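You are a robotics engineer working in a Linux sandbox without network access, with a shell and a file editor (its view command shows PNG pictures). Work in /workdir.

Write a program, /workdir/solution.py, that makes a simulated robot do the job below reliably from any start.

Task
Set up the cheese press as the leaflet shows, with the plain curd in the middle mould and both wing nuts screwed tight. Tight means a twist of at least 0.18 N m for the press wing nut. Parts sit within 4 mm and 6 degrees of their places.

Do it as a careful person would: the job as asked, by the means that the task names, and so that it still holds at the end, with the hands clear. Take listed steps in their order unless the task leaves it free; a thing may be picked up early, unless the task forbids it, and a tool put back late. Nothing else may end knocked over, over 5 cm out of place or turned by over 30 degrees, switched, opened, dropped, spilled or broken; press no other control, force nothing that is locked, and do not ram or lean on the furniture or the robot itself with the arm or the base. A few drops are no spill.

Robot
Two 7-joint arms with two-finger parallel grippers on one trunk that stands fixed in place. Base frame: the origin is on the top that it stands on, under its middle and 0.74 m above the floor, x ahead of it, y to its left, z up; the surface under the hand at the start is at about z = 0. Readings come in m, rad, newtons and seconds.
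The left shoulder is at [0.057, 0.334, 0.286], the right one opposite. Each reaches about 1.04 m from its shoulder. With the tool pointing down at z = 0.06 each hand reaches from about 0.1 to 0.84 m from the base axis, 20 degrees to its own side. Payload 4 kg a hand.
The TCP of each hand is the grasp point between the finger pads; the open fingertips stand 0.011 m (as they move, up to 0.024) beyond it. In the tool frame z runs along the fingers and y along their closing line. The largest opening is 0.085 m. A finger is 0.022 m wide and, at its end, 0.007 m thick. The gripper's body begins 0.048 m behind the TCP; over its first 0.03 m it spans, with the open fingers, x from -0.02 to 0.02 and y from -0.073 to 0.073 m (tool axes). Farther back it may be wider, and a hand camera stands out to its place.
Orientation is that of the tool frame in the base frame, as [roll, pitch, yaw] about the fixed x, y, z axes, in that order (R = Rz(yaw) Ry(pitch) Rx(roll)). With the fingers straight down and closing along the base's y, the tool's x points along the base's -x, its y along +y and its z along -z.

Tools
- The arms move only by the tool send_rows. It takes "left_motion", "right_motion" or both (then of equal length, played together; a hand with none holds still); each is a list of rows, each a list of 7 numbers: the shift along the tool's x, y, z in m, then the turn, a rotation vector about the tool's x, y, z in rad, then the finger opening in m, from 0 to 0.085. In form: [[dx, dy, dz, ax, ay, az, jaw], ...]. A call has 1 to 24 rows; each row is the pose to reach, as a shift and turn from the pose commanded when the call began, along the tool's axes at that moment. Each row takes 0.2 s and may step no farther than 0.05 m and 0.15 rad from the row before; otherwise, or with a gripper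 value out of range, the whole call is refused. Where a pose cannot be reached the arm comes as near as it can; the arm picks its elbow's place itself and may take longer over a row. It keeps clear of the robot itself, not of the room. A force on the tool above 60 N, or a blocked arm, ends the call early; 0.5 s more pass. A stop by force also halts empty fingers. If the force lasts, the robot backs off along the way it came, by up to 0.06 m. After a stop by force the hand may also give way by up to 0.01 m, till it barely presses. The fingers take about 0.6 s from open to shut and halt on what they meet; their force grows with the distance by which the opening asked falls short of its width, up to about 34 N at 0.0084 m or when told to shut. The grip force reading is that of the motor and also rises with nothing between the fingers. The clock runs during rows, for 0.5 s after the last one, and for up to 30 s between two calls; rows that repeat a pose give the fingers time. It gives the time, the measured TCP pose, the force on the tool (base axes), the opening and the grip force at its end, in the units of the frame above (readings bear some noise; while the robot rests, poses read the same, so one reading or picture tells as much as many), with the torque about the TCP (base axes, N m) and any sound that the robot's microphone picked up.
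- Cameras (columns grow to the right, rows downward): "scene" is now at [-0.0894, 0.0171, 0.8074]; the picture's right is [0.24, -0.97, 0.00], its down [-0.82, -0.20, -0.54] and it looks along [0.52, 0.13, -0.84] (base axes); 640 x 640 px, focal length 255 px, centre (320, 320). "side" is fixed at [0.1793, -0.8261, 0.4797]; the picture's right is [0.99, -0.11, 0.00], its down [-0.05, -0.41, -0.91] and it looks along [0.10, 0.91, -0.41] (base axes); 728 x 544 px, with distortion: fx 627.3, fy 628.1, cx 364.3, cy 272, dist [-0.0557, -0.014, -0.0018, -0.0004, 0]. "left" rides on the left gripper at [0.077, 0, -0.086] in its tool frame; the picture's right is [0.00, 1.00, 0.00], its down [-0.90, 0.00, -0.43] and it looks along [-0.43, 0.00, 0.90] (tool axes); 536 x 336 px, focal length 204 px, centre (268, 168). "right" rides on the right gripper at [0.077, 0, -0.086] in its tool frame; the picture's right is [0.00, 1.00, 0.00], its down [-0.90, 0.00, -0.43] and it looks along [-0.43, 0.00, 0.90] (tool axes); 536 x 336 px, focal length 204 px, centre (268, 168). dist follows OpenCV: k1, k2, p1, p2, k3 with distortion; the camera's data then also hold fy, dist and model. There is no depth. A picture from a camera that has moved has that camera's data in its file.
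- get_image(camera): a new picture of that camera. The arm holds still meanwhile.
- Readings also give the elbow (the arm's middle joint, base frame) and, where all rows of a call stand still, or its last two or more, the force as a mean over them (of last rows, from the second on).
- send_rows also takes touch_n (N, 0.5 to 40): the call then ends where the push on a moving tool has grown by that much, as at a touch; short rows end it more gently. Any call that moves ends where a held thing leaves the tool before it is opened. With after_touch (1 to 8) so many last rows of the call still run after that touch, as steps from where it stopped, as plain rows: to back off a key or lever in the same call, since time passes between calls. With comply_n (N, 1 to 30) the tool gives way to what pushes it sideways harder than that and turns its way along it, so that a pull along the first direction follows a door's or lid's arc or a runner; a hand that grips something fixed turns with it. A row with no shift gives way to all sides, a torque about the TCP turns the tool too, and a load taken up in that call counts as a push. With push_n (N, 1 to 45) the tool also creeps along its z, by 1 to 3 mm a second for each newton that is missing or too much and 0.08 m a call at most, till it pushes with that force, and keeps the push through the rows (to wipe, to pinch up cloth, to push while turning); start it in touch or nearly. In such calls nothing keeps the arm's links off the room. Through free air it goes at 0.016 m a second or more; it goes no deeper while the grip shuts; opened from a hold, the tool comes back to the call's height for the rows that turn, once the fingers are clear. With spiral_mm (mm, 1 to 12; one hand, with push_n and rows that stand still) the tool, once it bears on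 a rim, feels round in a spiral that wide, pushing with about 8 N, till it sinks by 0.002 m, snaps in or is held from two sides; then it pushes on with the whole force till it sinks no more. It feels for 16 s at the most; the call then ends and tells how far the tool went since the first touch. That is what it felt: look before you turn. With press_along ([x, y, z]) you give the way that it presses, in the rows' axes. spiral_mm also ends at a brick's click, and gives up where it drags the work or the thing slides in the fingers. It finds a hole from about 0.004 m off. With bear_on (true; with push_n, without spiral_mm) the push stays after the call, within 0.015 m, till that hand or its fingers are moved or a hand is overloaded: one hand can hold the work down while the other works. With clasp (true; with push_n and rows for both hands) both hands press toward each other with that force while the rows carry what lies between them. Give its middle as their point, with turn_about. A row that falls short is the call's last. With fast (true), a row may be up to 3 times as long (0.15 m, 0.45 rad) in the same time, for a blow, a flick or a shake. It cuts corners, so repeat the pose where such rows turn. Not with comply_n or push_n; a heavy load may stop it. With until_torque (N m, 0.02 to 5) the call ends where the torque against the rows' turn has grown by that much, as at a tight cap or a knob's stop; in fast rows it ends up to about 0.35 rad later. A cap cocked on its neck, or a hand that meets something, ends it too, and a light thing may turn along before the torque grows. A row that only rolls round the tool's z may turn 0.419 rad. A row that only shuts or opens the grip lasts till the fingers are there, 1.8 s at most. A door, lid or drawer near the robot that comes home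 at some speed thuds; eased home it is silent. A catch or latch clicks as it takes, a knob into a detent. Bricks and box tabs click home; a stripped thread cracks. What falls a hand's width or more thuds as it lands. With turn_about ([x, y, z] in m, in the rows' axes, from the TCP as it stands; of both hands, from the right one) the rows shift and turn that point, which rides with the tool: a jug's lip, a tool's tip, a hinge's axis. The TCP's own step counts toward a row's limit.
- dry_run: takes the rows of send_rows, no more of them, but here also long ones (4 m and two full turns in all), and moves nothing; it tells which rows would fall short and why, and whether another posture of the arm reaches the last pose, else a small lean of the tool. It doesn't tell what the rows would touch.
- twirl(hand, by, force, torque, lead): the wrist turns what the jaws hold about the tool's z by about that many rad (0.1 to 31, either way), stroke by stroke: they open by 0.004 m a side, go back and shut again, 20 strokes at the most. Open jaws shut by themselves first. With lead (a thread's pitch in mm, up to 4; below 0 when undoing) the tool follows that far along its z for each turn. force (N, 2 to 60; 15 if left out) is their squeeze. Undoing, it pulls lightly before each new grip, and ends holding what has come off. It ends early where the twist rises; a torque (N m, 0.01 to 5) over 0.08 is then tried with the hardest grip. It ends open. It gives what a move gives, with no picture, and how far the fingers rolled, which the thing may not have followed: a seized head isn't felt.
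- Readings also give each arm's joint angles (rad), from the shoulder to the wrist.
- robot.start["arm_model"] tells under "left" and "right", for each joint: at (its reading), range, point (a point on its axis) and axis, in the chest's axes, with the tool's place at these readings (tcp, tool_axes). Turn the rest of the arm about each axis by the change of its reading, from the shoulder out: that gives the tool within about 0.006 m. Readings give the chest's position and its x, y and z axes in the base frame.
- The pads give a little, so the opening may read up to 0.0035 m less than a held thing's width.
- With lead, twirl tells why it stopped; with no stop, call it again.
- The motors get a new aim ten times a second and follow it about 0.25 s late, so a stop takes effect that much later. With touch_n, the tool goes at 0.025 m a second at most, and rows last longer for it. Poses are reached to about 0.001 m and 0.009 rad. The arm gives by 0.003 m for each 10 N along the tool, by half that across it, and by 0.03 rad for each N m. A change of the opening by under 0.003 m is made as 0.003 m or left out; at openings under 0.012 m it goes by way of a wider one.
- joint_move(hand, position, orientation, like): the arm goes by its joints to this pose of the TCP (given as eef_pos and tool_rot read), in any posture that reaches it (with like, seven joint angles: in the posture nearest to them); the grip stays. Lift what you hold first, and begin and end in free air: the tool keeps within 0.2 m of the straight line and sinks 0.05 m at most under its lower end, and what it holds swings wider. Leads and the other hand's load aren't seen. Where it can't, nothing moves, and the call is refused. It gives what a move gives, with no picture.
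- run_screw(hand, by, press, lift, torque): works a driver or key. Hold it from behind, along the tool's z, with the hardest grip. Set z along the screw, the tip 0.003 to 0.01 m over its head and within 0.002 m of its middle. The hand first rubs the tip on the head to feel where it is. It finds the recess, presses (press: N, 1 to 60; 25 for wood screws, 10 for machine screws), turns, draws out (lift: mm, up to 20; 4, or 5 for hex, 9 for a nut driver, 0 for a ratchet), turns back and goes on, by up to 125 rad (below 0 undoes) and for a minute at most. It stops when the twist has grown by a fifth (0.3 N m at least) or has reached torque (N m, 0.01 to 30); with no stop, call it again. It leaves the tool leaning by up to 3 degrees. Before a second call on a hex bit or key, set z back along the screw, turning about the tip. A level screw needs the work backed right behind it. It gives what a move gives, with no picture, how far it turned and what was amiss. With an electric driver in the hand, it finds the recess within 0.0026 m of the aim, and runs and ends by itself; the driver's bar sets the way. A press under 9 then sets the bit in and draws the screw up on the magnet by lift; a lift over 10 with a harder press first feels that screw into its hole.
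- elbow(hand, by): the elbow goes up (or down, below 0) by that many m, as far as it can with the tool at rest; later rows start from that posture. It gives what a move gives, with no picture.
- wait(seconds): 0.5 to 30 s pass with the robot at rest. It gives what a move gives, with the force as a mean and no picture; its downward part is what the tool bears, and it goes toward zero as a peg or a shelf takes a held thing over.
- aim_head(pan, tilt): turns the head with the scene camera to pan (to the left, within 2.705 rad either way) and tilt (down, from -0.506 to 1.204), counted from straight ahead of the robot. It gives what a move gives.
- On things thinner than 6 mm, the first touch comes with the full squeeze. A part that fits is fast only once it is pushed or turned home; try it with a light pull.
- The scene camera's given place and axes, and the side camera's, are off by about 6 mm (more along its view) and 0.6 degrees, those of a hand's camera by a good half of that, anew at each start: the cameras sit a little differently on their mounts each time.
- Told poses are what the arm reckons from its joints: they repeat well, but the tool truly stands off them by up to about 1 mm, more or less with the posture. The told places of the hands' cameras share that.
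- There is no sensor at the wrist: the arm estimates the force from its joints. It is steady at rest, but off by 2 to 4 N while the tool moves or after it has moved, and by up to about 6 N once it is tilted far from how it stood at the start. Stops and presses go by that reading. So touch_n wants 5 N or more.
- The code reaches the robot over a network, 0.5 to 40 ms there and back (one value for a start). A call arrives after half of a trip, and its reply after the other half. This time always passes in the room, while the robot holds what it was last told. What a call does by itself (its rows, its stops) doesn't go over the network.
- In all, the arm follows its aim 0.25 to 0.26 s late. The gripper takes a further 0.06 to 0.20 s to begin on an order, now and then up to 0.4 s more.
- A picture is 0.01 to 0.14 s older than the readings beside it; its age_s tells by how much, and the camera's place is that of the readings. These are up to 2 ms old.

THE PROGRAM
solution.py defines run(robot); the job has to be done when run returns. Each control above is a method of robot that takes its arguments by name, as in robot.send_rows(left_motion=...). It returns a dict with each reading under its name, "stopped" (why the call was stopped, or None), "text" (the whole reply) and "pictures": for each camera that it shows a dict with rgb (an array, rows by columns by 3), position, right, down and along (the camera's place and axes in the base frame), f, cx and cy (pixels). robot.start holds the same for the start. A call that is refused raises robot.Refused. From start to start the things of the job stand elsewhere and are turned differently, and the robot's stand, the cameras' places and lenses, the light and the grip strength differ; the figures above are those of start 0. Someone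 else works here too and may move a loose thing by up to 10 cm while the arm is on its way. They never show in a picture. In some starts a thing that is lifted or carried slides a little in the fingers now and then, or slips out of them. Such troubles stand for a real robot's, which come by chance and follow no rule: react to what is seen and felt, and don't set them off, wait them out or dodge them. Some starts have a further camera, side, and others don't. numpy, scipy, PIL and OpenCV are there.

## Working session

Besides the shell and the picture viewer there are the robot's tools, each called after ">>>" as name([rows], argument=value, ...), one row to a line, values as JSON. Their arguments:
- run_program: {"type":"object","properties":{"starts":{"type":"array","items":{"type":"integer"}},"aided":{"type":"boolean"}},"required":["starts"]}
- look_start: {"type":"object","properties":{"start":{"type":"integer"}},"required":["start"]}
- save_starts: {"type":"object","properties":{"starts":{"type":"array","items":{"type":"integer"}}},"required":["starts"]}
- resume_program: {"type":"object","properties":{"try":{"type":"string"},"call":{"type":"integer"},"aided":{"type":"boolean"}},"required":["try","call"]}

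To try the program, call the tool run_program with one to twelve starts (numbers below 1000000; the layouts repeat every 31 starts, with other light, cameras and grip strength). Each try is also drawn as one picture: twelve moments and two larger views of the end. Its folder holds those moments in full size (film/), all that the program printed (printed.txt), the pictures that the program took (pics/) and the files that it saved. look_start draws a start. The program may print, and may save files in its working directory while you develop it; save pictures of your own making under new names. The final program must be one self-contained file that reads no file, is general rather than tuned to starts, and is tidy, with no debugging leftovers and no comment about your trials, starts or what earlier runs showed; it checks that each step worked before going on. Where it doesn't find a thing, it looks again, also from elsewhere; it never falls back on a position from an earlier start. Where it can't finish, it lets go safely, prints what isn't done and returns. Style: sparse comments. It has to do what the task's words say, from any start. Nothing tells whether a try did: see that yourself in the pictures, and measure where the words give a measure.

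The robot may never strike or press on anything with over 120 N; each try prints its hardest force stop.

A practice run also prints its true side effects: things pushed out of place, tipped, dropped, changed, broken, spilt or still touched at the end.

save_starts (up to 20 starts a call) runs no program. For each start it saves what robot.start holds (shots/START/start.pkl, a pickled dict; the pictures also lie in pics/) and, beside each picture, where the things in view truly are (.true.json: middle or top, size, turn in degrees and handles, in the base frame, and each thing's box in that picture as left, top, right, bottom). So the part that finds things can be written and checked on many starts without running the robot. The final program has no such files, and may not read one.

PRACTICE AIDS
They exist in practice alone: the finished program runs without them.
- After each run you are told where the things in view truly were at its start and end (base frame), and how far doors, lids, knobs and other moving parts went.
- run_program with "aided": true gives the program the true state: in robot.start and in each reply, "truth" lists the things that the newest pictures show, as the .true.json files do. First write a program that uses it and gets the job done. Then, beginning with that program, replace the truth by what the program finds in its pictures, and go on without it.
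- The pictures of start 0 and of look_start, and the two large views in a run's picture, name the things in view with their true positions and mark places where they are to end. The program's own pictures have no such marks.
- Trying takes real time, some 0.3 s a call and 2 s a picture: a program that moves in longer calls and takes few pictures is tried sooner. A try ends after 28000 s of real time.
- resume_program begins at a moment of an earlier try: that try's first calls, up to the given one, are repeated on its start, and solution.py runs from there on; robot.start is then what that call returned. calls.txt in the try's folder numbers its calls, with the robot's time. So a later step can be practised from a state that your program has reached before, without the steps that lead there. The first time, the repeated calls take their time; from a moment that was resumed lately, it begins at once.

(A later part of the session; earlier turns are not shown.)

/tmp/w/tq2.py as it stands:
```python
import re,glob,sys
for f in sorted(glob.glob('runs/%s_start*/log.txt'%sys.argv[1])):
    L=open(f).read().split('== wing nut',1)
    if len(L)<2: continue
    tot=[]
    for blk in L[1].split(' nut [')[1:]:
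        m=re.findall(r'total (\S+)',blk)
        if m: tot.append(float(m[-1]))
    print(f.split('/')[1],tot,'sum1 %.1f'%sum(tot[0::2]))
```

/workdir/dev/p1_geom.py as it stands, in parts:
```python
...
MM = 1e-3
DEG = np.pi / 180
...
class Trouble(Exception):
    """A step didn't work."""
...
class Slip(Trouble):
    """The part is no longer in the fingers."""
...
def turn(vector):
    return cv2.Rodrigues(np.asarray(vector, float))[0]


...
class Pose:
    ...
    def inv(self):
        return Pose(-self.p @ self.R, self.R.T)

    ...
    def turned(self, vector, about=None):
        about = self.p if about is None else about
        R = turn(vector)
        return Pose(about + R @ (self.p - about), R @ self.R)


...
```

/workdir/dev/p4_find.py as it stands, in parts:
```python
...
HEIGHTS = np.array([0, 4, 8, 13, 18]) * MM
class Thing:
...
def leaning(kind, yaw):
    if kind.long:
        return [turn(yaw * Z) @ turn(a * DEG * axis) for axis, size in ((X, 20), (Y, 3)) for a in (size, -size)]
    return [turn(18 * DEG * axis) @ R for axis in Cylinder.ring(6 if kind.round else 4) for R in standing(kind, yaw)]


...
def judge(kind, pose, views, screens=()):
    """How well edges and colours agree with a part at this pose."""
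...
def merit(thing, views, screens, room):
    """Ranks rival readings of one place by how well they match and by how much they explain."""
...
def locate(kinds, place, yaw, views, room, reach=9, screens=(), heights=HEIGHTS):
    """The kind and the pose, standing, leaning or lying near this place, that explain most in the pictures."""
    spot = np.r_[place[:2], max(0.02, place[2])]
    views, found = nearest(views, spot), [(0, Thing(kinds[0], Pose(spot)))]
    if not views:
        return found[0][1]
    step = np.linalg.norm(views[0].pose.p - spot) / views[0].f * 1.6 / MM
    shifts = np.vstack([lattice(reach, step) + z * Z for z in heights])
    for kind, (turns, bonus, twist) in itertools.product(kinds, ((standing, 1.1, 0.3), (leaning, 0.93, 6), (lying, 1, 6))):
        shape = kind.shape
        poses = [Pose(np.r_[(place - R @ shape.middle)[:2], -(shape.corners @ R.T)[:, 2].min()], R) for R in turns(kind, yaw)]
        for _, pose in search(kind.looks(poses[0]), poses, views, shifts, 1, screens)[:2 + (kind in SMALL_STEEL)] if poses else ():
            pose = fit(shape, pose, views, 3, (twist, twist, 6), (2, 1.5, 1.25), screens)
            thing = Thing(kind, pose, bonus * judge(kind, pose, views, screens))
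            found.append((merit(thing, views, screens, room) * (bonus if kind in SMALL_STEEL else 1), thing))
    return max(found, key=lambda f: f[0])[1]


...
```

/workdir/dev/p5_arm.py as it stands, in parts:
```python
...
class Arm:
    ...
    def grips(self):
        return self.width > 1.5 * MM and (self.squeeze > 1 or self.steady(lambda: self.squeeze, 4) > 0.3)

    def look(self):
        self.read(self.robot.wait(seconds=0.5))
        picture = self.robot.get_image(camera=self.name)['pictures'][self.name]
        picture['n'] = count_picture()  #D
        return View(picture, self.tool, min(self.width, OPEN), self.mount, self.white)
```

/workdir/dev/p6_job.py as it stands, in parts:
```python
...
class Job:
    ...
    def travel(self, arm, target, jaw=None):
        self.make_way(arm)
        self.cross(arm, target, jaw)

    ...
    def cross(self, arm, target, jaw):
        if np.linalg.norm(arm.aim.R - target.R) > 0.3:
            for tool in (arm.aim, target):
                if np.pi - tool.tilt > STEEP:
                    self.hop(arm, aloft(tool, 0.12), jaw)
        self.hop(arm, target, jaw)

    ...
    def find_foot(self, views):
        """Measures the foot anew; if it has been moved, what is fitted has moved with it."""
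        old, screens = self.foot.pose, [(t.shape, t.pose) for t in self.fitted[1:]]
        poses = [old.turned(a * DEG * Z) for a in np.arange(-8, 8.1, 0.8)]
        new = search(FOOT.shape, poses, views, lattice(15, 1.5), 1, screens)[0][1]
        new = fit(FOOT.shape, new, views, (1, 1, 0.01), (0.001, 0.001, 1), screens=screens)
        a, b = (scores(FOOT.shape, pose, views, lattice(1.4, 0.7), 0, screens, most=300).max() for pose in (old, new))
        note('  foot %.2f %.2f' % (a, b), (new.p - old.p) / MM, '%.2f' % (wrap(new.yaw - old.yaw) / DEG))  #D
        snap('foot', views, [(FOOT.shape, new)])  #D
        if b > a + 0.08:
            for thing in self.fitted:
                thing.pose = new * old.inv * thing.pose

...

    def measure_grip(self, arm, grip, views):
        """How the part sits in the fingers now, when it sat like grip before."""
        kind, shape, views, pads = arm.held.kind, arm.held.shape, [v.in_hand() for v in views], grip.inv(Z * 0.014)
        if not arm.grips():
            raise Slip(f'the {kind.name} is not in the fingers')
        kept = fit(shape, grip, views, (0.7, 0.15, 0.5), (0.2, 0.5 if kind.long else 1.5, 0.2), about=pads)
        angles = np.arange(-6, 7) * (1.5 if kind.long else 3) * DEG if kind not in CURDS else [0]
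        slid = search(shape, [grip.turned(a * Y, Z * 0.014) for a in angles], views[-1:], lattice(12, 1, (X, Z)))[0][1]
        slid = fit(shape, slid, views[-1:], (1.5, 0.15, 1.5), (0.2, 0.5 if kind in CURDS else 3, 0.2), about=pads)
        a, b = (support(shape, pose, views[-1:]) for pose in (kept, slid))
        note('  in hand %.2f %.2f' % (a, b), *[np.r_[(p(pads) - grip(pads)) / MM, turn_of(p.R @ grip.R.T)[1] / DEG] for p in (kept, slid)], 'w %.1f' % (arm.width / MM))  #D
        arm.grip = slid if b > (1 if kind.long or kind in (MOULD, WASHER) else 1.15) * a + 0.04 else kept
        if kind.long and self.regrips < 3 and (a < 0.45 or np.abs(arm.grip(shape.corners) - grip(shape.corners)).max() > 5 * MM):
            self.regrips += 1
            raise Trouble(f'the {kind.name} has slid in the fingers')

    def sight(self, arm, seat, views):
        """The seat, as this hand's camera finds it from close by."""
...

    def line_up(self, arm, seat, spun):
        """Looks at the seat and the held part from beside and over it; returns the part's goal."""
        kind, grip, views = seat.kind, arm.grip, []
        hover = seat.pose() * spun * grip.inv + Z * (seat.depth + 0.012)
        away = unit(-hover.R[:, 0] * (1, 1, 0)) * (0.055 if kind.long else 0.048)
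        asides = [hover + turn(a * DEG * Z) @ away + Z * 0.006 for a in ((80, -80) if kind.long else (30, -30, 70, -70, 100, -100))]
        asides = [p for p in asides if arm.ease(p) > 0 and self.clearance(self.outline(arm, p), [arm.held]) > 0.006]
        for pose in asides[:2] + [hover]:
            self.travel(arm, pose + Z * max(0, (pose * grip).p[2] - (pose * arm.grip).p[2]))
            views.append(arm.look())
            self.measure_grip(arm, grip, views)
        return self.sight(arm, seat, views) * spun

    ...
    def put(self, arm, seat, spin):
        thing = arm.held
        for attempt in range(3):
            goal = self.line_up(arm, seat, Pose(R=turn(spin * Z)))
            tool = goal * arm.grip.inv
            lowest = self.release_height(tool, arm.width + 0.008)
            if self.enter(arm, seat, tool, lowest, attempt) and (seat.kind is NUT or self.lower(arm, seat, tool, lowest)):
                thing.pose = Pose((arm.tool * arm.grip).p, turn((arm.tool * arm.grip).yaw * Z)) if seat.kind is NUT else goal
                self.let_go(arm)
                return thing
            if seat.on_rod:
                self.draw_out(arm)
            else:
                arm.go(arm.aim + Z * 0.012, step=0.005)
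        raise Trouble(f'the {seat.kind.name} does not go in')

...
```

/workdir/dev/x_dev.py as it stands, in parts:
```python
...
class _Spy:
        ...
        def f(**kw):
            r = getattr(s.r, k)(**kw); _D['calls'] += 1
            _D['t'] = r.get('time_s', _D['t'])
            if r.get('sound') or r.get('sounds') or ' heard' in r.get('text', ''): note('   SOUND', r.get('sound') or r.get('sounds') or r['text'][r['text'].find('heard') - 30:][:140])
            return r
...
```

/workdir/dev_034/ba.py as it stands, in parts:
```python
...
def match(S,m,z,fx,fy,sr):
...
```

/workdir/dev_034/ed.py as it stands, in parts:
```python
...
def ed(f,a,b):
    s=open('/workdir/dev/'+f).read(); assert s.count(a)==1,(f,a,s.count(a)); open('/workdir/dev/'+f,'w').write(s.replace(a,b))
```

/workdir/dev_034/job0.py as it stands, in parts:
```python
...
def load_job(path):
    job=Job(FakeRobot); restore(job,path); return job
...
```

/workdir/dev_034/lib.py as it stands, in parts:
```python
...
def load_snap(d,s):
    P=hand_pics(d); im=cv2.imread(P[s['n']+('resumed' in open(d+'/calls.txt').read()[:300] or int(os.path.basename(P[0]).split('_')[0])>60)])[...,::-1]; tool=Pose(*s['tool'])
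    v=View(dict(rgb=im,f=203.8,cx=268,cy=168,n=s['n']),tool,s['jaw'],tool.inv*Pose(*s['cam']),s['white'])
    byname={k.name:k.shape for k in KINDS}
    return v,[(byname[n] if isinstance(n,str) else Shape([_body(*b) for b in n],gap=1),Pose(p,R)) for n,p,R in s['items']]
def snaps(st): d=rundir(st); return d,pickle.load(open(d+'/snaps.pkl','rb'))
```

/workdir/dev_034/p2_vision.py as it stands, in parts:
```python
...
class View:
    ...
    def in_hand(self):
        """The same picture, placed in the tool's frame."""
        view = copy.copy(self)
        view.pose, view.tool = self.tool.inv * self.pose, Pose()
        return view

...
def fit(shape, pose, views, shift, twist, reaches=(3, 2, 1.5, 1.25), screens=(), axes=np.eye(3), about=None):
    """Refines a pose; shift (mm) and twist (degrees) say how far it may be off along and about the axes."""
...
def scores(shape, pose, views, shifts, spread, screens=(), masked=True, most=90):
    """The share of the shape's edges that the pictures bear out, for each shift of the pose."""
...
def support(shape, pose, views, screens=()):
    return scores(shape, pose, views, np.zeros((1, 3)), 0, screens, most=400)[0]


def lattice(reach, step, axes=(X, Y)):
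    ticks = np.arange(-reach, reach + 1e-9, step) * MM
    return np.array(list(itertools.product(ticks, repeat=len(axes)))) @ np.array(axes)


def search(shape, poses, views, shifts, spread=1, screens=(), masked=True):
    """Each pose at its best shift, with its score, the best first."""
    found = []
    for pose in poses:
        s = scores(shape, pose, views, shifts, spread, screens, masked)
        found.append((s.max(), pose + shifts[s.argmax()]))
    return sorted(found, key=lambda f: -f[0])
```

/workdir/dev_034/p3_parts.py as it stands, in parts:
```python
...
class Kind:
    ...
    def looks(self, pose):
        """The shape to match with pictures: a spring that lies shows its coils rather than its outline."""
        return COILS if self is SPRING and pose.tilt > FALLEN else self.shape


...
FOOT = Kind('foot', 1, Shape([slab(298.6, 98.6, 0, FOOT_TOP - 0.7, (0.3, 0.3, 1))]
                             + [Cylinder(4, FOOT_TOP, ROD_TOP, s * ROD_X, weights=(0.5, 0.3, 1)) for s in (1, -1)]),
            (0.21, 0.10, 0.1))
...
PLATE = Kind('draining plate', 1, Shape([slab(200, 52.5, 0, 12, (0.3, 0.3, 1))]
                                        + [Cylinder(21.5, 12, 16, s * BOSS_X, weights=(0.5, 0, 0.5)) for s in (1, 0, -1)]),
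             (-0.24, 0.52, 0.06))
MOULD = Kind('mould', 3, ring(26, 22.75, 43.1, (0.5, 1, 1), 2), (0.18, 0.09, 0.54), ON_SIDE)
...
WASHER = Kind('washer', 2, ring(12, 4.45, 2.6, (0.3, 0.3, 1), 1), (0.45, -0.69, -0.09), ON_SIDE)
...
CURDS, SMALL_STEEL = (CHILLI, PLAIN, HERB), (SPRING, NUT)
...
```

```bash
cd /workdir; cat dev/p1_geom.py; python /tmp/w/tq2.py 041; cat dev/show.py
```

```text
"""Assembles the cheese press: pan, plate, moulds, curds, followers, bars, springs, washers and wing nuts."""
import contextlib
import copy
import functools
import itertools

import cv2
import numpy as np
from scipy.spatial.transform import Rotation

MM = 1e-3
DEG = np.pi / 180
X, Y, Z = np.eye(3)


class Trouble(Exception):
    """A step didn't work."""


class Short(Trouble):
    """The arm can't get there."""


class Missing(Trouble):
    """The part is nowhere to be seen."""


class Slip(Trouble):
    """The part is no longer in the fingers."""


# ---------------------------------------------------------------- poses

def unit(v):
    return v / np.linalg.norm(v, axis=-1, keepdims=True)


def turn(vector):
    return cv2.Rodrigues(np.asarray(vector, float))[0]


def turn_of(R):
    return Rotation.from_matrix(R).as_rotvec()


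def turn_onto(a, b):
    axis = np.cross(a, b)
    size = np.linalg.norm(axis)
    return turn(axis / size * np.arctan2(size, a @ b)) if size > 1e-9 else turn(X * np.pi * (a @ b < 0))


def wrap(angle, period=2 * np.pi):
    return (angle + period / 2) % period - period / 2


class Pose:
    def __init__(self, p=(0, 0, 0), R=np.eye(3)):
        self.p, self.R = np.array(p, float), np.array(R, float)

    def __call__(self, points):
        return np.asarray(points) @ self.R.T + self.p

    def __mul__(self, other):
        return Pose(self(other.p), self.R @ other.R)

    def __add__(self, shift):
        return Pose(self.p + shift, self.R)

    @property
    def inv(self):
        return Pose(-self.p @ self.R, self.R.T)

    @property
    def yaw(self):
        return np.arctan2(self.R[1, 0], self.R[0, 0])

    @property
    def tilt(self):
        return np.arccos(np.clip(self.R[2, 2], -1, 1))

    def turned(self, vector, about=None):
        about = self.p if about is None else about
        R = turn(vector)
        return Pose(about + R @ (self.p - about), R @ self.R)


# ---------------------------------------------------------------- shapes (given in mm)

def segment(a, b, gap):
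    n = max(2, int(np.linalg.norm(b - a) / gap))
    return a + (b - a) * ((np.arange(n) + 0.5) / n)[:, None], np.tile(unit(b - a), (n, 1))


class Cylinder:
    """Upright cylinder; weights are those of its lower rim, its sides and its upper rim."""

    def __init__(self, r, z0, z1, x=0, y=0, weights=(1, 1, 1)):
        self.r, self.z0, self.z1, self.axis = r * MM, z0 * MM, z1 * MM, np.array([x, y, 0]) * MM
        self.weights = weights
        self.spokes = self.ring(24)
        self.normals = np.vstack([self.spokes, -Z, Z])
        self.offsets = np.r_[self.spokes @ self.axis + self.r * np.cos(np.pi / 24), -self.z0, self.z1]
        self.corners = np.vstack([self.axis + self.r * self.ring(12) + z * Z for z in (self.z0, self.z1)])

    @staticmethod
    def ring(n):
        a = np.arange(n) * 2 * np.pi / n
        return np.stack([np.cos(a), np.sin(a), 0 * a], 1)

    def edges(self, gap):
        ring = self.ring(max(20, int(2 * np.pi * self.r / gap)))
        return [(self.axis + self.r * ring + z * Z, np.cross(Z, ring), w)
                for z, w in ((self.z0, self.weights[0]), (self.z1, self.weights[2])) if w]

    def outline(self, eye, gap):
        d = (eye - self.axis)[:2]
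        if not self.weights[1] or np.linalg.norm(d) < 1.5 * self.r:
            return []
        angles = np.arctan2(d[1], d[0]) + np.array([1, -1]) * np.arccos(self.r / np.linalg.norm(d))
        feet = [self.axis + self.r * np.array([np.cos(a), np.sin(a), 0]) for a in angles]
        return [(*segment(f + self.z0 * Z, f + self.z1 * Z, gap), self.weights[1]) for f in feet]


class Prism:
    """Convex polygon swept along a vector; weights are those of the first face, the sides and the last face."""

    def __init__(self, polygon, sweep, weights=(1, 1, 1)):
        self.polygon, self.sweep, self.weights = np.array(polygon, float) * MM, np.array(sweep, float) * MM, weights
        self.corners = np.vstack([self.polygon, self.polygon + self.sweep])
        sides = unit(np.cross(np.roll(self.polygon, -1, 0) - self.polygon, self.sweep))
        sides *= np.sign(np.sum(sides * (self.polygon - self.polygon.mean(0)), 1))[:, None]
        self.normals = np.vstack([sides, unit(self.sweep), -unit(self.sweep)])
        self.offsets = (self.corners @ self.normals.T).max(0)

    def edges(self, gap):
        lines = []
        for a, b in zip(self.polygon, np.roll(self.polygon, -1, 0)):
            lines += zip((a, a, a + self.sweep), (b, a + self.sweep, b + self.sweep), self.weights)
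        return [(*segment(a, b, gap), w) for a, b, w in lines if w]

    def outline(self, eye, gap):
        return []


def box(x0, x1, y0, y1, z0, z1, weights=(1, 1, 1)):
    return Prism([(x0, y0, z0), (x1, y0, z0), (x1, y1, z0), (x0, y1, z0)], (0, 0, z1 - z0), weights)


def slab(length, width, z0, z1, weights=(1, 1, 1)):
    return box(-length / 2, length / 2, -width / 2, width / 2, z0, z1, weights)


def depth_in(body, points):
    return (body.offsets - points @ body.normals.T).min(-1)


def crossing(body, points, rays, grow):
    """Where rays from the points enter and leave a convex body."""
    room = body.offsets + grow - points @ body.normals.T
    rate = rays @ body.normals.T
    t = room / np.where(np.abs(rate) < 1e-9, 1e-9, rate)
    return np.where(rate <= -1e-9, t, 0).max(1).clip(0), np.where(rate > -1e-9, t, 1).min(1)


class Shape:
    """Convex solids less convex hollows, with sample points on their edges."""

    def __init__(self, solids, hollows=(), gap=2.0):
        self.solids, self.hollows, self.gap = solids, list(hollows), gap * MM
        self.corners = np.vstack([s.corners for s in solids])
        self.middle = (self.corners.min(0) + self.corners.max(0)) / 2
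        self.size = np.ptp(self.corners, axis=0)
        self.fixed = [e for body in solids + self.hollows for e in body.edges(self.gap)]
        core = self.middle + self.size * np.random.default_rng(0).uniform(-0.5, 0.5, (4000, 3))
        self.core = core[self.holds(core)][:200]

    def hides(self, points, eye):
        rays, hidden = eye - points, np.zeros(len(points), bool)
        gaps = [crossing(h, points, rays, 0.25 * MM) for h in self.hollows]
        for solid in self.solids:
            a, b = crossing(solid, points, rays, -0.15 * MM)
            hit = b > a
            for c, d in gaps:
                hit &= (a < c) | (b > d)
            hidden |= hit
        return hidden

    def edges(self, eye):
        """Points, tangents and weights of the edges that an eye in the shape's frame sees."""
        parts = self.fixed + [e for s in self.solids for e in s.outline(eye, self.gap)]
        points, tangents = (np.vstack([part[i] for part in parts]) for i in (0, 1))
        weights = np.concatenate([np.full(len(p), w, float) for p, _, w in parts])
        seen = ~self.hides(points, eye)
        return points[seen], tangents[seen], weights[seen]

    def holds(self, points, margin=0.0):
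        inside = np.any([depth_in(s, points) > -margin for s in self.solids], 0)
        for hollow in self.hollows:
            inside &= depth_in(hollow, points) < margin
        return inside
041_start2028 [9.2, 11.7, 1.6, 0.2, 0.2] sum1 11.0
041_start2039 [8.2, 11.2, 2.5, 0.2, 0.1] sum1 10.8
041_start2042 [7.2, 11.5, 3.5, 0.2, 0.1] sum1 10.8
041_start2044 [7.2, 11.5, 3.7, 0.2, 0.2] sum1 11.1
041_start2046 [8.2, 11.1, 2.5, 0.2, 0.1] sum1 10.8
041_start2050 [6.4, 11.8, 4.7, 0.2, 0.2] sum1 11.3
041_start2051 [8.2, 11.2, 2.6, 0.1, 0.2] sum1 11.0
041_start2053 [7.2, 11.3, 3.5, 0.2, 0.2] sum1 10.9
041_start2055 [8.2, 11.1, 2.5, 0.2, 0.2] sum1 10.9
041_start2065 [8.2, 11.1, 2.5, 0.2, 0.1] sum1 10.8
# show.py start[,start] pattern [r k cols]
from dev.lib import *
import re
r,k,cols=(list(map(int,sys.argv[3:]))+[50,3,5][len(sys.argv[3:]):])
ims=[]
for st in sys.argv[1].split(','):
    d,S=snaps(st)
    for s in S:
        if re.search(sys.argv[2],'%s %d'%(s['name'],s['call'])):
            v,items=load_snap(d,s); sh,p=items[-1]
            ims.append(overlay(v,items if not os.environ.get('RAW') else [],p(sh.middle) if r else None,r,k,'%s %s %d'%(st[-5:],s['name'],s['call'])))
print(len(ims)); save(grid(ims[:40],cols))
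```

```bash
cd /workdir; ./py dev/show.py 2045 "(placed drain.* 117|see drain.* 137)" 0 1 2
```

```text
4
```

View /workdir/pics/a.png

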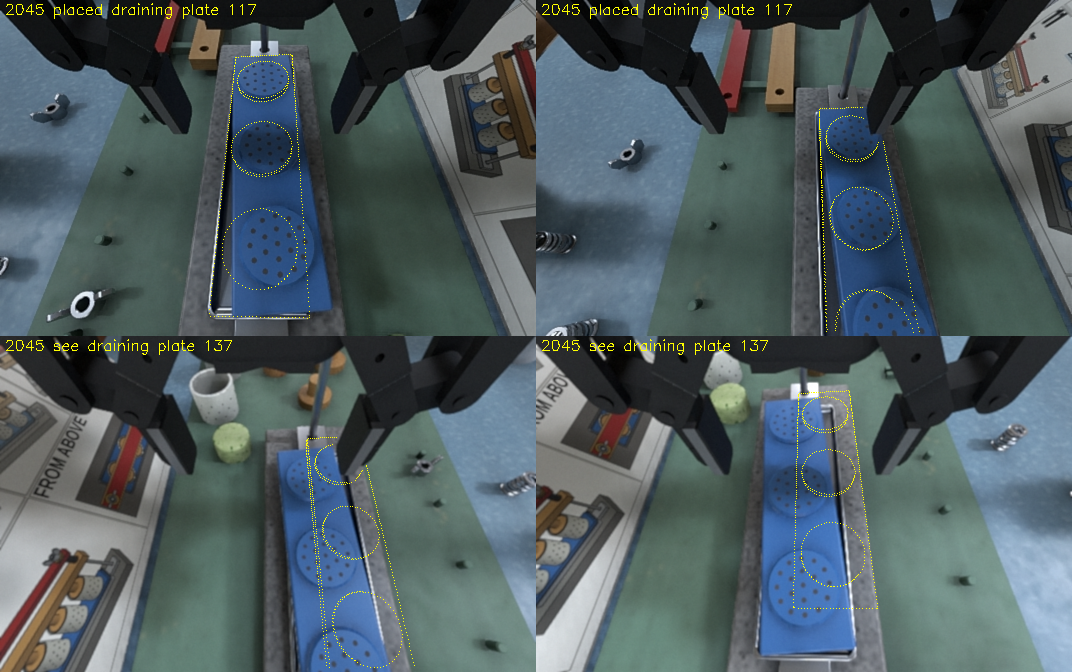

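```bash
cd /workdir; ./py dev/show.py 2070 "(retrace 125|see drain.* 219|seat drain.* 241)" 0 1 3; grep -h "  seat " runs/041_*/log.txt | sed -E 's/.*support \[(.*)\]/\1/' | awk '{m=1; for(i=1;i<=NF;i++) if($i<m) m=$i; print m}' | sort -n | head -40 | tr '\n' ' '
```

```text
9
0. 0. 0. 0. 0. 0. 0. 0. 0. 0. 0. 0. 0. 0. 0. 0. 0.07 0.08 0.08 0.08 0.09 0.09 0.11 0.16 0.16 0.2 0.21 0.21 0.21 0.24 0.25 0.25 0.26 0.27 0.27 0.27 0.28 0.29 0.29 0.29 
```

View /workdir/pics/a.png

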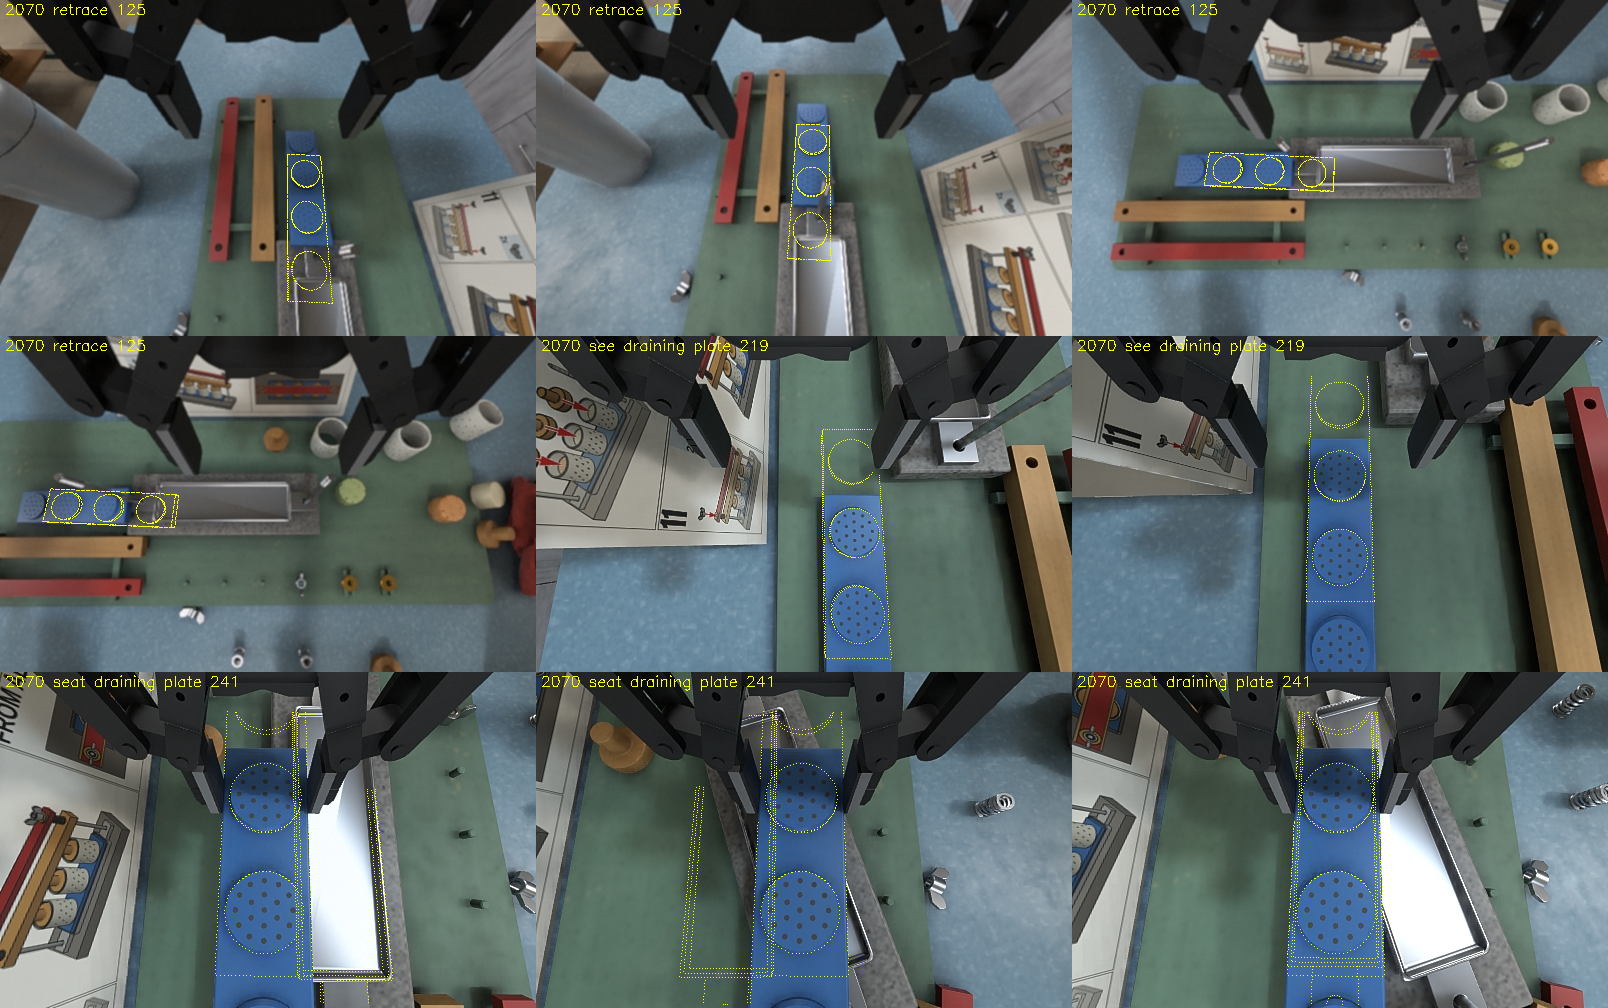

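```bash
cd /workdir; cp -r dev dev_041; cat dev/ed.py; cat > /tmp/w/e1.py <<'EOF'
import sys; sys.path.insert(0,'/workdir')
from dev.ed import ed
ed('p4_find.py', '''    shifts = np.vstack([lattice(reach, step) + z * Z for z in heights])
    for kind, (turns, bonus, twist) in itertools.product(kinds, ((standing, 1.1, 0.3), (leaning, 0.93, 6), (lying, 1, 6))):
        shape = kind.shape
        poses = [Pose(np.r_[(place - R @ shape.middle)[:2], -(shape.corners @ R.T)[:, 2].min()], R) for R in turns(kind, yaw)]
        for _, pose in search(kind.looks(poses[0]), poses, views, shifts, 1, screens)[:2 + (kind in SMALL_STEEL)] if poses else ():
            pose = fit(shape, pose, views, 3, (twist, twist, 6), (2, 1.5, 1.25), screens)
            thing = Thing(kind, pose, bonus * judge(kind, pose, views, screens))
            found.append((merit(thing, views, screens, room) * (bonus if kind in SMALL_STEEL else 1), thing))
    return max(found, key=lambda f: f[0])[1]
''', '''    shifts = np.vstack([lattice(reach, step) + (z - max(heights)) * Z for z in heights])

    def rival(kind, pose, bonus, twist):
        pose = fit(kind.shape, pose, views, 3, (twist, twist, 6), (2, 1.5, 1.25), screens)
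        thing = Thing(kind, pose, bonus * judge(kind, pose, views, screens))
        return merit(thing, views, screens, room) * (bonus if kind in SMALL_STEEL else 1), thing, bonus, twist
    for kind, (turns, *rating) in itertools.product(kinds, ((standing, 1.1, 0.3), (leaning, 0.93, 6), (lying, 1, 6))):
        shape = kind.shape
        poses = [Pose(np.r_[(place - R @ shape.middle)[:2], max(heights) - (shape.corners @ R.T)[:, 2].min()], R) for R in turns(kind, yaw)]
        best = search(kind.looks(poses[0]), poses, views, shifts, 1, screens) if poses else []
        found += [rival(kind, pose, *rating) for _, pose in best[:2 + (kind in SMALL_STEEL)]]
    _, thing, *rating = max(found, key=lambda f: f[0])
    if rating and thing.kind.long:  # it looks much the same when shifted along itself
        along = thing.pose.R[:, 0]
        poses = [thing.pose + along * 0.033 * k for k in (-4, -3, -2, -1, 0, 1, 2, 3, 4)]
        found += [rival(thing.kind, pose, *rating) for _, pose in search(thing.shape, poses, views, lattice(17, 1, [along]), 1, screens)[:2]]
    return max(found, key=lambda f: f[0])[1]
''')
EOF
python /tmp/w/e1.py; cat > /tmp/w/t_long.py <<'EOF'
from dev.job0 import *
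import itertools
def views_at(st,name,call):
    d,S=snaps(st); V=[];items=None
    for s in S:
        if s['name'].startswith(name) and s['call']==call:
            v,items=load_snap(d,s); V.append(v)
    return V,items
for run,state,calls in (('041_start2045','state83',[137]),('041_start2070','state83',[136,158,185,219,317,360])):
    job=load_job(run+'/'+state+'.pkl')
    for c in calls:
        V,items=views_at(run,'see drain',c); sh,p=items[-1]
        thing=Thing(PLATE,p if c!=137 else Pose((0.380,0,0.042),turn(np.pi/2*Z)))
        job.loose=[t for t in job.loose if t.kind is not PLATE]
        screens=job.screens(thing); bottom=thing.pose(thing.shape.corners)[:,2].min()
        heights = HEIGHTS + bottom - 0.008 if bottom > 0.024 else HEIGHTS
        t=time.time(); seen=locate([PLATE],thing.middle,thing.pose.yaw,V,job.room,10,screens,heights)
        print(run,c,'%.2f'%seen.score,seen.middle/MM,(seen.middle-thing.middle)/MM,'%.1f %.1f'%(seen.pose.yaw/DEG,seen.pose.tilt/DEG),'%.1fs'%(time.time()-t))
EOF
ls runs/041_start2045/*.pkl runs/041_start2070/*.pkl; ./py /tmp/w/t_long.py
```

```text
import sys
def ed(f,a,b):
    s=open('/workdir/dev/'+f).read(); assert s.count(a)==1,(f,a,s.count(a)); open('/workdir/dev/'+f,'w').write(s.replace(a,b))
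runs/041_start2045/snaps.pkl
runs/041_start2045/state42.pkl
runs/041_start2045/state84.pkl
runs/041_start2070/snaps.pkl
runs/041_start2070/state41.pkl
runs/041_start2070/state83.pklTraceback (most recent call last):
  File "/tmp/w/t_long.py", line 10, in <module>
    job=load_job(run+'/'+state+'.pkl')
  File "/workdir/dev/job0.py", line 9, in load_job
    job=Job(FakeRobot); restore(job,path); return job
                        ~~~~~~~^^^^^^^^^^
  File "<string>", line 6, in restore
    binary_file = GzipFile(filename, gz_mode, compresslevel)
    fileobj = self.myfileobj = builtins.open(filename, mode or 'rb')
                               ~~~~~~~~~~~~~^^^^^^^^^^^^^^^^^^^^^^^^
FileNotFoundError: [Errno 2] No such file or directory: '/workdir/runs/041_start2045/state83.pkl'
```

```bash
cd /workdir; sed -i "s/('041_start2045','state83'/('041_start2045','state84'/" /tmp/w/t_long.py; ./py /tmp/w/t_long.py
```

```text
041_start2045 137 0.76 [383.77  -0.7   50.06] [ 3.77 -0.7   0.06] 94.0 0.7 0.4s
041_start2070 136 0.63 [374.23 339.33  29.97] [ 3.04 65.47  1.28] 87.6 0.6 0.4s
041_start2070 158 0.54 [375.01 340.28  29.65] [-0.73 66.89 -1.88] 89.7 0.6 0.4s
041_start2070 185 0.73 [472.96 366.2   15.41] [ 0.97 54.99 -0.46] 89.0 0.5 0.3s
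041_start2070 219 0.79 [471.23 366.83  14.05] [ 1.03 65.58 -1.53] 89.1 1.3 0.3s
041_start2070 317 0.75 [474.2  367.23  15.92] [ 1.63 53.98  0.01] 88.3 0.4 0.3s
041_start2070 360 0.72 [451.32 440.45  15.21] [ 0.03  0.   -0.46] 88.2 0.7 0.2s
```

```bash
cd /workdir; cat > /tmp/w/e2.py <<'EOF'
import sys; sys.path.insert(0,'/workdir')
from dev.ed import ed
ed('p4_find.py','for axis, size in ((X, 20), (Y, 3)) for a in','for axis, size in ((X, 20), (Y, 3), (Y, 7), (Y, 11)) for a in')
ed('p6_job.py','''    def measure_grip(self, arm, grip, views):
        """How the part sits in the fingers now, when it sat like grip before."""
        kind, shape, views, pads = arm.held.kind, arm.held.shape, [v.in_hand() for v in views], grip.inv(Z * 0.014)
        if not arm.grips():
            raise Slip(f'the {kind.name} is not in the fingers')
        kept = fit(shape, grip, views, (0.7, 0.15, 0.5), (0.2, 0.5 if kind.long else 1.5, 0.2), about=pads)
        angles = np.arange(-6, 7) * (1.5 if kind.long else 3) * DEG if kind not in CURDS else [0]
        slid = search(shape, [grip.turned(a * Y, Z * 0.014) for a in angles], views[-1:], lattice(12, 1, (X, Z)))[0][1]
''','''    def measure_grip(self, arm, grip, views, bumped):
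        """Measures how the part sits in the fingers; returns whether the last view shows that it has slid from grip."""
        kind, shape, views, pads = arm.held.kind, arm.held.shape, [v.in_hand() for v in views], grip.inv(Z * 0.014)
        if not arm.grips():
            raise Slip(f'the {kind.name} is not in the fingers')
        kept = fit(shape, grip, views, (0.7, 0.15, 0.5), (0.2, 0.5 if kind.long else 1.5, 0.2), about=pads)
        angles = np.arange(-6, 7) * (1.5 if kind.long else 3) * DEG if kind not in CURDS else [0]
        sink, slides = -arm.tool.R[2], lattice(14, 1)
        slides = slides[(slides[:, 0] > -2.5 * MM - bumped) & (np.abs(slides[:, 1]) < 2.5 * MM + kind.long)]
        slid = search(shape, [grip.turned(a * Y, Z * 0.014) for a in angles], views[-1:], slides @ [sink, np.cross(Y, sink), Y])[0][1]
''')
ed('p6_job.py','''        arm.grip = slid if b > (1 if kind.long or kind in (MOULD, WASHER) else 1.15) * a + 0.04 else kept
        if kind.long and self.regrips < 3 and (a < 0.45 or np.abs(arm.grip(shape.corners) - grip(shape.corners)).max() > 5 * MM):
            self.regrips += 1
            raise Trouble(f'the {kind.name} has slid in the fingers')
''','''        arm.grip = slid if b > (1 if kind.long or kind in (MOULD, WASHER) else 1.15) * a + 0.04 else kept
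        if kind.long and self.regrips < 3 and (a < 0.45 or np.abs(arm.grip(shape.corners) - grip(shape.corners)).max() > 5 * MM):
            self.regrips += 1
            raise Trouble(f'the {kind.name} has slid in the fingers')
        return arm.grip is slid
''')
ed('p6_job.py','''    def line_up(self, arm, seat, spun):
        """Looks at the seat and the held part from beside and over it; returns the part's goal."""
        kind, grip, views = seat.kind, arm.grip, []
''','''    def line_up(self, arm, seat, spun, bumped):
        """Looks at the seat and the held part from beside and over it; returns the part's goal."""
        kind, grip, views, since = seat.kind, arm.grip, [], 0
        planned = grip
''')
ed('p6_job.py','''            self.travel(arm, pose + Z * max(0, (pose * grip).p[2] - (pose * arm.grip).p[2]))
            views.append(arm.look())
            self.measure_grip(arm, grip, views)
''','''            self.travel(arm, pose + Z * max(0, (pose * planned).p[2] - (pose * arm.grip).p[2]))
            views.append(arm.look())
            if self.measure_grip(arm, grip, views[since:], bumped and len(views) == 1):
                grip, since = arm.grip, len(views) - 1
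''')
ed('p6_job.py','self.line_up(arm, seat, Pose(R=turn(spin * Z)))','self.line_up(arm, seat, Pose(R=turn(spin * Z)), attempt > 0)')
EOF
python /tmp/w/e2.py; cat /tmp/w/sl.py; grep -h "in hand" runs/041_*/log.txt runs/03[1-9]_*/log.txt | python -c "
import sys,re
import numpy as np
n=0
for l in sys.stdin:
    v=[float(x) for x in re.findall(r'-?\d+\.\d*',l)]
    if len(v)<11: continue
    a,b=v[:2]; n+=1
    if b>1.15*a+0.04: print('%.2f %.2f'%(a,b),v[6],v[8],v[9],'w',v[10],end=' | ')
print(n)
"
```

```text
import glob,re,sys
for f in sorted(glob.glob('/workdir/runs/0[23]*_start*/log.txt')):
    kind=None; last=None
    for l in open(f):
        m=re.match(r'\s*(\d+) == (.*?) \[',l)
        if m: kind=m.group(2); continue
        m=re.match(r'\s*(\d+)\s+in hand (\S+) (\S+) \[(.*?)\] \[(.*?)\] w (\S+)',l)
        if m:
            a,b=float(m.group(2)),float(m.group(3))
            if b>a+0.035: print(f.split('/')[-2],m.group(1),kind,a,b,re.sub(' +',' ',m.group(4)),'|',re.sub(' +',' ',m.group(5)),m.group(6))
0.46 0.58 -9.0 10.45 -9.15 w 52.8 | 0.64 0.79 -1.95 1.25 1.22 w 50.0 | 0.53 0.67 7.75 -2.99 -3.92 w 19.0 | 0.29 0.68 -8.34 7.72 -0.29 w 19.0 | 0.34 0.62 -9.36 8.82 -0.14 w 19.0 | 0.35 0.53 -2.52 -10.1 -7.87 w 53.3 | 0.55 0.72 -0.82 -0.71 7.02 w 53.6 | 0.58 0.72 -0.71 1.53 6.93 w 53.3 | 0.32 0.62 6.76 13.62 0.23 w 38.8 | 0.57 0.70 -5.46 10.39 6.2 w 62.6 | 0.36 0.46 2.64 -11.12 0.38 w 25.3 | 0.47 0.68 1.55 -1.1 10.38 w 51.6 | 0.11 0.76 11.84 4.64 -9.57 w 18.4 | 1075
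```

```bash
cd /workdir; grep -B9 -A6 "in hand 0.11 0.76" runs/03[1-9]_*/log.txt | cut -d/ -f2- | cut -c1-170; grep -B6 -A3 "in hand 0.32 0.62" runs/03[1-9]_*/log.txt runs/041*/log.txt| cut -d/ -f2- | cut -c1-170
```

```text
034_start2039/log.txt-1060   enter True [ 0.81 -0.14 16.33] depth 13.0 release 2.5 [-0.5  0.   1.1]
034_start2039/log.txt-1063   spiral [ 2.41  0.16 16.03]
034_start2039/log.txt-1064   TROUBLE the follower does not go in [(0.0196, 30.9), (0.0853, 0.0)]
034_start2039/log.txt-1071   set down [ 0.33 -0.33  0.02]
034_start2039/log.txt-1072   plan left cost 2.9 lean 15 [ 0.33 -0.33  0.05] [1.09 0.96 0.92 0.66]
034_start2039/log.txt-1078   seen follower 0.52 moved [-0.24 -2.75 -2.07] z 5.2 tilt 0.1
034_start2039/log.txt-1078   there 0.43 support 0.58
034_start2039/log.txt-1083   there 0.34 support 0.51
034_start2039/log.txt-1085   grip 18.4 [ 0.22  0.03 -0.13] F 41.0 jaw 11.0
034_start2039/log.txt:1099   in hand 0.11 0.76 [-0.1   0.08 -0.09  0.37] [11.84  0.2   4.64 -9.57] w 18.4
034_start2039/log.txt-1099   seat [-0.63 -0.01 -0.2 ] -0.00 support [0.14 0.32 0.39]
034_start2039/log.txt-1100    settle 0 [0.04 0.1  1.84 0.04 0.1  1.84]
034_start2039/log.txt-1101   enter True [-0.26 -0.4  16.23] depth 13.0 release 2.0 [ 0.1 -0.5 -0.6]
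034_start2039/log.txt-1102   enter True [ 0.24  0.   16.03] depth 13.0 release 2.0 [-1.1  0.3  0.4]
034_start2039/log.txt-1116   in hand 0.80 0.81 [ 1.28 -0.05 -0.17  1.15] [ 1.24 -0.06 -0.03  1.06] w 18.0
034_start2039/log.txt-1116   seat [ 0.47  0.69 -0.55] 0.00 support [0.12 0.19 0.84]
031_start1030/log.txt- 336   plan right cost 5.0 lean 15 [0.56 2.38 0.37 1.3 ] [0.64 1.9  0.78 1.2 ]
031_start1030/log.txt- 342   seen plain curd 0.70 moved [ 0.2   0.78 -0.77] z 5.3 tilt 0.1
031_start1030/log.txt- 342   there 0.65
031_start1030/log.txt- 347   there 0.47
031_start1030/log.txt- 354      steady [0.1 2.6 1.8 1.8 1.7]
031_start1030/log.txt- 354   grip 38.8 [-0.28 -0.42  0.29] F 1.7 jaw 39.0
031_start1030/log.txt: 366   in hand 0.32 0.62 [-2.41 -0.03  0.48  0.88] [ 6.76 -0.03 13.62  0.23] w 38.8
031_start1030/log.txt- 366   seat [-0.77  0.59 -0.12] 0.00 support [0.88 0.84 0.8 ]
031_start1030/log.txt- 367    settle 0 [ 0.22 -0.13 -0.21  0.22 -0.13 -0.21]
031_start1030/log.txt- 368   enter False [ 0.25 -0.23 30.98] depth 39.0 release 14.0 [ 0.6 -0.4  0.7]
```

```bash
cd /workdir; cat > /tmp/w/e3.py <<'EOF'
import sys; sys.path.insert(0,'/workdir')
from dev.ed import ed
ed('p6_job.py','''        sink, slides = -arm.tool.R[2], lattice(14, 1)
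        slides = slides[(slides[:, 0] > -2.5 * MM - bumped) & (np.abs(slides[:, 1]) < 2.5 * MM + kind.long)]
''','''        sink, slides, a = -arm.tool.R[2], lattice(15, 1), support(shape, kept, views[-1:])
        if a > 0.35:  # left alone, a part only slides downward
            slides = slides[(bumped | (slides[:, 0] > -2.5 * MM)) & (kind.long | (np.abs(slides[:, 1]) < 3.5 * MM))]
''')
ed('p6_job.py','''        a, b = (support(shape, pose, views[-1:]) for pose in (kept, slid))
''','''        b = support(shape, slid, views[-1:])
''')
ed('p6_job.py','''        poses = [old.turned(a * DEG * Z) for a in np.arange(-8, 8.1, 0.8)]
        new = search(FOOT.shape, poses, views, lattice(15, 1.5), 1, screens)[0][1]
        new = fit(FOOT.shape, new, views, (1, 1, 0.01), (0.001, 0.001, 1), screens=screens)
        a, b = (scores(FOOT.shape, pose, views, lattice(1.4, 0.7), 0, screens, most=300).max() for pose in (old, new))
''','''        for reach, step, turns in ((15, 1.5, np.arange(-8, 8.1, 0.8)), (90, 2, np.arange(-36, 37))):
            new = search(FOOT.shape, [old.turned(a * DEG * Z) for a in turns], views, lattice(reach, step), 1, screens)[0][1]
            new = fit(FOOT.shape, new, views, (1, 1, 0.01), (0.001, 0.001, 1), screens=screens)
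            a, b = (scores(FOOT.shape, pose, views, lattice(1.4, 0.7), 0, screens, most=300).max() for pose in (old, new))
            if max(a, b) > 0.5:
                break
''')
EOF
python /tmp/w/e3.py; grep -h "  foot " runs/03[5-9]_*/log.txt runs/04*/log.txt | cut -c1-70; cat > /tmp/w/t_foot.py <<'EOF'
from dev.job0 import *
import dev.lib
dev.lib.note=lambda *a:print(*a)
def views_at(st,name,call):
    d,S=snaps(st); V=[];items=None
    for s in S:
        if s['name'].startswith(name) and s['call']==call:
            v,items=load_snap(d,s); V.append(v)
    return V,items
job=load_job('041_start2070/state83.pkl'); V,_=views_at('041_start2070','foot',306)
t=time.time(); job.find_foot(V); print(job.foot.pose.p,job.foot.pose.yaw/DEG,time.time()-t)
EOF
./py /tmp/w/t_foot.py
```

```text
  55   foot 0.40 0.66 [-5.94  2.07  0.  ] 2.58
  55   foot 0.41 0.67 [-5.79  1.95  0.  ] 2.50
  81   foot 0.80 0.80 [0.24 0.28 0.  ] -0.10
 811   foot 0.83 0.83 [-0.46 -0.18 -0.  ] -0.12
 846   foot 0.82 0.82 [-0.35  0.08 -0.  ] 0.01
 943   foot 0.77 0.76 [ 0.11 -0.3   0.  ] -0.10
 247   foot 0.79 0.79 [0.98 0.17 0.  ] -0.04
 387   foot 0.78 0.79 [ 0.69  0.11 -0.  ] 0.00
 423   foot 0.78 0.80 [ 0.67  0.35 -0.  ] -0.08
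1093   foot 0.79 0.81 [0.66 0.47 0.  ] -0.16
  81   foot 0.82 0.80 [ 0.53 -0.13 -0.  ] 0.00
 122   foot 0.81 0.81 [-0.81 -0.48  0.  ] -0.09
 924   foot 0.82 0.81 [-0.82 -0.44  0.  ] -0.07
 128   foot 0.73 0.73 [-0.01  0.05  0.  ] -0.05
 288   foot 0.74 0.75 [ 0.14 -0.61  0.  ] -0.07
 779   foot 0.81 0.82 [ 0.23 -0.29 -0.  ] -0.11
 761   foot 0.79 0.79 [-0.61 -0.58 -0.  ] -0.09
  77   foot 0.80 0.78 [-0.26  0.03  0.  ] 0.05
 164   foot 0.77 0.75 [-0.46  0.45  0.  ] 0.01
 364   foot 0.79 0.78 [ 0.42  0.08 -0.  ] -0.00
 822   foot 0.82 0.84 [-0.07  0.02 -0.  ] 0.08
 860   foot 0.82 0.82 [ 0.08  0.2  -0.  ] -0.06
  77   foot 0.79 0.79 [ 0.46 -1.03  0.  ] 0.05
 160   foot 0.79 0.79 [ 0.15 -0.64 -0.  ] 0.05
 205   foot 0.78 0.77 [ 0.37 -0.8  -0.  ] -0.05
 278   foot 0.78 0.78 [ 0.18 -0.94 -0.  ] -0.01
 312   foot 0.78 0.79 [-0.19  0.06  0.  ] 0.03
 911   foot 0.77 0.78 [ 0.21 -0.99 -0.  ] -0.01
 125   foot 0.72 0.73 [-0.07 -0.31  0.  ] -0.20
 210   foot 0.73 0.74 [ 0.01 -0.38  0.  ] -0.20
 306   foot 0.17 0.24 [14.7   9.88 -0.  ] -7.18
 441   foot 0.15 0.26 [-15.99   8.42  -0.  ] 6.59
 495   foot 0.25 0.38 [-14.72  -2.88  -0.  ] 6.59
 558   foot 0.33 0.69 [-10.29  -2.43  -0.  ] 4.73
  foot 0.17 0.76 [-41.15   3.8   -0.  ] 18.02
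[0.34 0.1  0.01] 108.03239541029956 4.9937052726745605
```

```bash
cd /workdir; cat > /tmp/w/ss.py <<'EOF'
import glob,re,collections,numpy as np
D=collections.defaultdict(list)
for f in sorted(glob.glob('/workdir/runs/041_start*/log.txt')+glob.glob('/workdir/runs/034_start*/log.txt')):
    kind=None
    for l in open(f):
        m=re.match(r'\s*(\d+) == (.*?) \[',l)
        if m: kind=m.group(2); continue
        m=re.match(r'\s*(\d+)\s+seat .*support \[(.*?)\]',l)
        if m:
            v=[float(x) for x in m.group(2).split()]
            D[kind].append((max(v[:-1] or v),v,f.split('/')[-2][:3]+f.split('/')[-2][-4:]+':'+m.group(1)))
for k,v in D.items():
    v.sort(); print(k,len(v),[(x[1],x[2]) for x in v[:5]])
EOF
python /tmp/w/ss.py
```

```text
whey pan 24 [([0.62, 0.64, 0.0], '0412053:69'), ([0.6, 0.66, 0.52], '0342043:69'), ([0.63, 0.67, 0.0], '0412070:68'), ([0.66, 0.67, 0.0], '0412050:69'), ([0.68, 0.65, 0.54], '0342031:69')]
draining plate 30 [([0.09, 0.08, 0.52], '0412070:260'), ([0.1, 0.08, 0.58], '0412070:285'), ([0.15, 0.09, 0.66], '0412070:401'), ([0.15, 0.09, 0.78], '0412070:383'), ([0.15, 0.11, 0.74], '0412070:418')]
mould 68 [([0.43, 0.45, 0.37], '0342039:344'), ([0.46, 0.5, 0.41], '0342039:324'), ([0.46, 0.53, 0.64], '0342039:276'), ([0.47, 0.56, 0.65], '0342039:260'), ([0.61, 0.66, 0.77], '0412050:228')]
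chilli curd 21 [([0.77, 0.74, 0.71], '0342031:333'), ([0.86, 0.86, 0.78], '0342038:327'), ([0.87, 0.85, 0.83], '0342035:276'), ([0.87, 0.88, 0.79], '0412046:287'), ([0.87, 0.88, 0.83], '0412065:593')]
plain curd 21 [([0.56, 0.6, 0.6], '0342039:457'), ([0.82, 0.82, 0.76], '0341034:459'), ([0.81, 0.83, 0.76], '0412055:451'), ([0.78, 0.84, 0.74], '0342031:380'), ([0.78, 0.86, 0.7], '0342037:365')]
herb curd 21 [([0.76, 0.75, 0.7], '0342029:376'), ([0.76, 0.78, 0.7], '0342043:441'), ([0.78, 0.76, 0.7], '0412050:435'), ([0.84, 0.77, 0.75], '0412051:371'), ([0.76, 0.87, 0.74], '0342037:412')]
follower 82 [([0.12, 0.19, 0.84], '0342039:1116'), ([0.28, 0.24, 0.72], '0342039:1049'), ([0.23, 0.3, 0.73], '0342039:1031'), ([0.14, 0.32, 0.39], '0342039:1099'), ([0.33, 0.43, 0.57], '0412053:440')]
wooden bar 20 [([0.65, 0.62, 0.75], '0412053:650'), ([0.64, 0.66, 0.73], '0412046:613'), ([0.66, 0.65, 0.76], '0412050:635'), ([0.67, 0.6, 0.75], '0342031:606'), ([0.61, 0.68, 0.74], '0412039:729')]
spring 40 [([0.46, 0.5, 0.21], '0412050:723'), ([0.5, 0.43, 0.37], '0342043:662'), ([0.45, 0.51, 0.54], '0412050:678'), ([0.51, 0.48, 0.4], '0341034:787'), ([0.5, 0.52, 0.01], '0342033:641')]
red bar 22 [([0.04, 0.53, 0.69], '0342033:765'), ([0.68, 0.66, 0.73], '0342037:735'), ([0.61, 0.72, 0.77], '0412039:859'), ([0.72, 0.66, 0.72], '0412028:880'), ([0.51, 0.73, 0.71], '0412053:837')]
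washer 42 [([0.47, 0.46, 0.32], '0412055:965'), ([0.45, 0.48, 0.25], '0412053:883'), ([0.45, 0.5, 0.32], '0412039:947'), ([0.42, 0.51, 0.37], '0412055:928'), ([0.48, 0.52, 0.16], '0342043:1061')]
wing nut 40 [([0.48, 0.43, 0.24], '0342033:966'), ([0.47, 0.53, 0.39], '0412046:951'), ([0.54, 0.55, 0.37], '0342038:943'), ([0.55, 0.48, 0.3], '0342031:948'), ([0.55, 0.51, 0.32], '0412051:897')]
```

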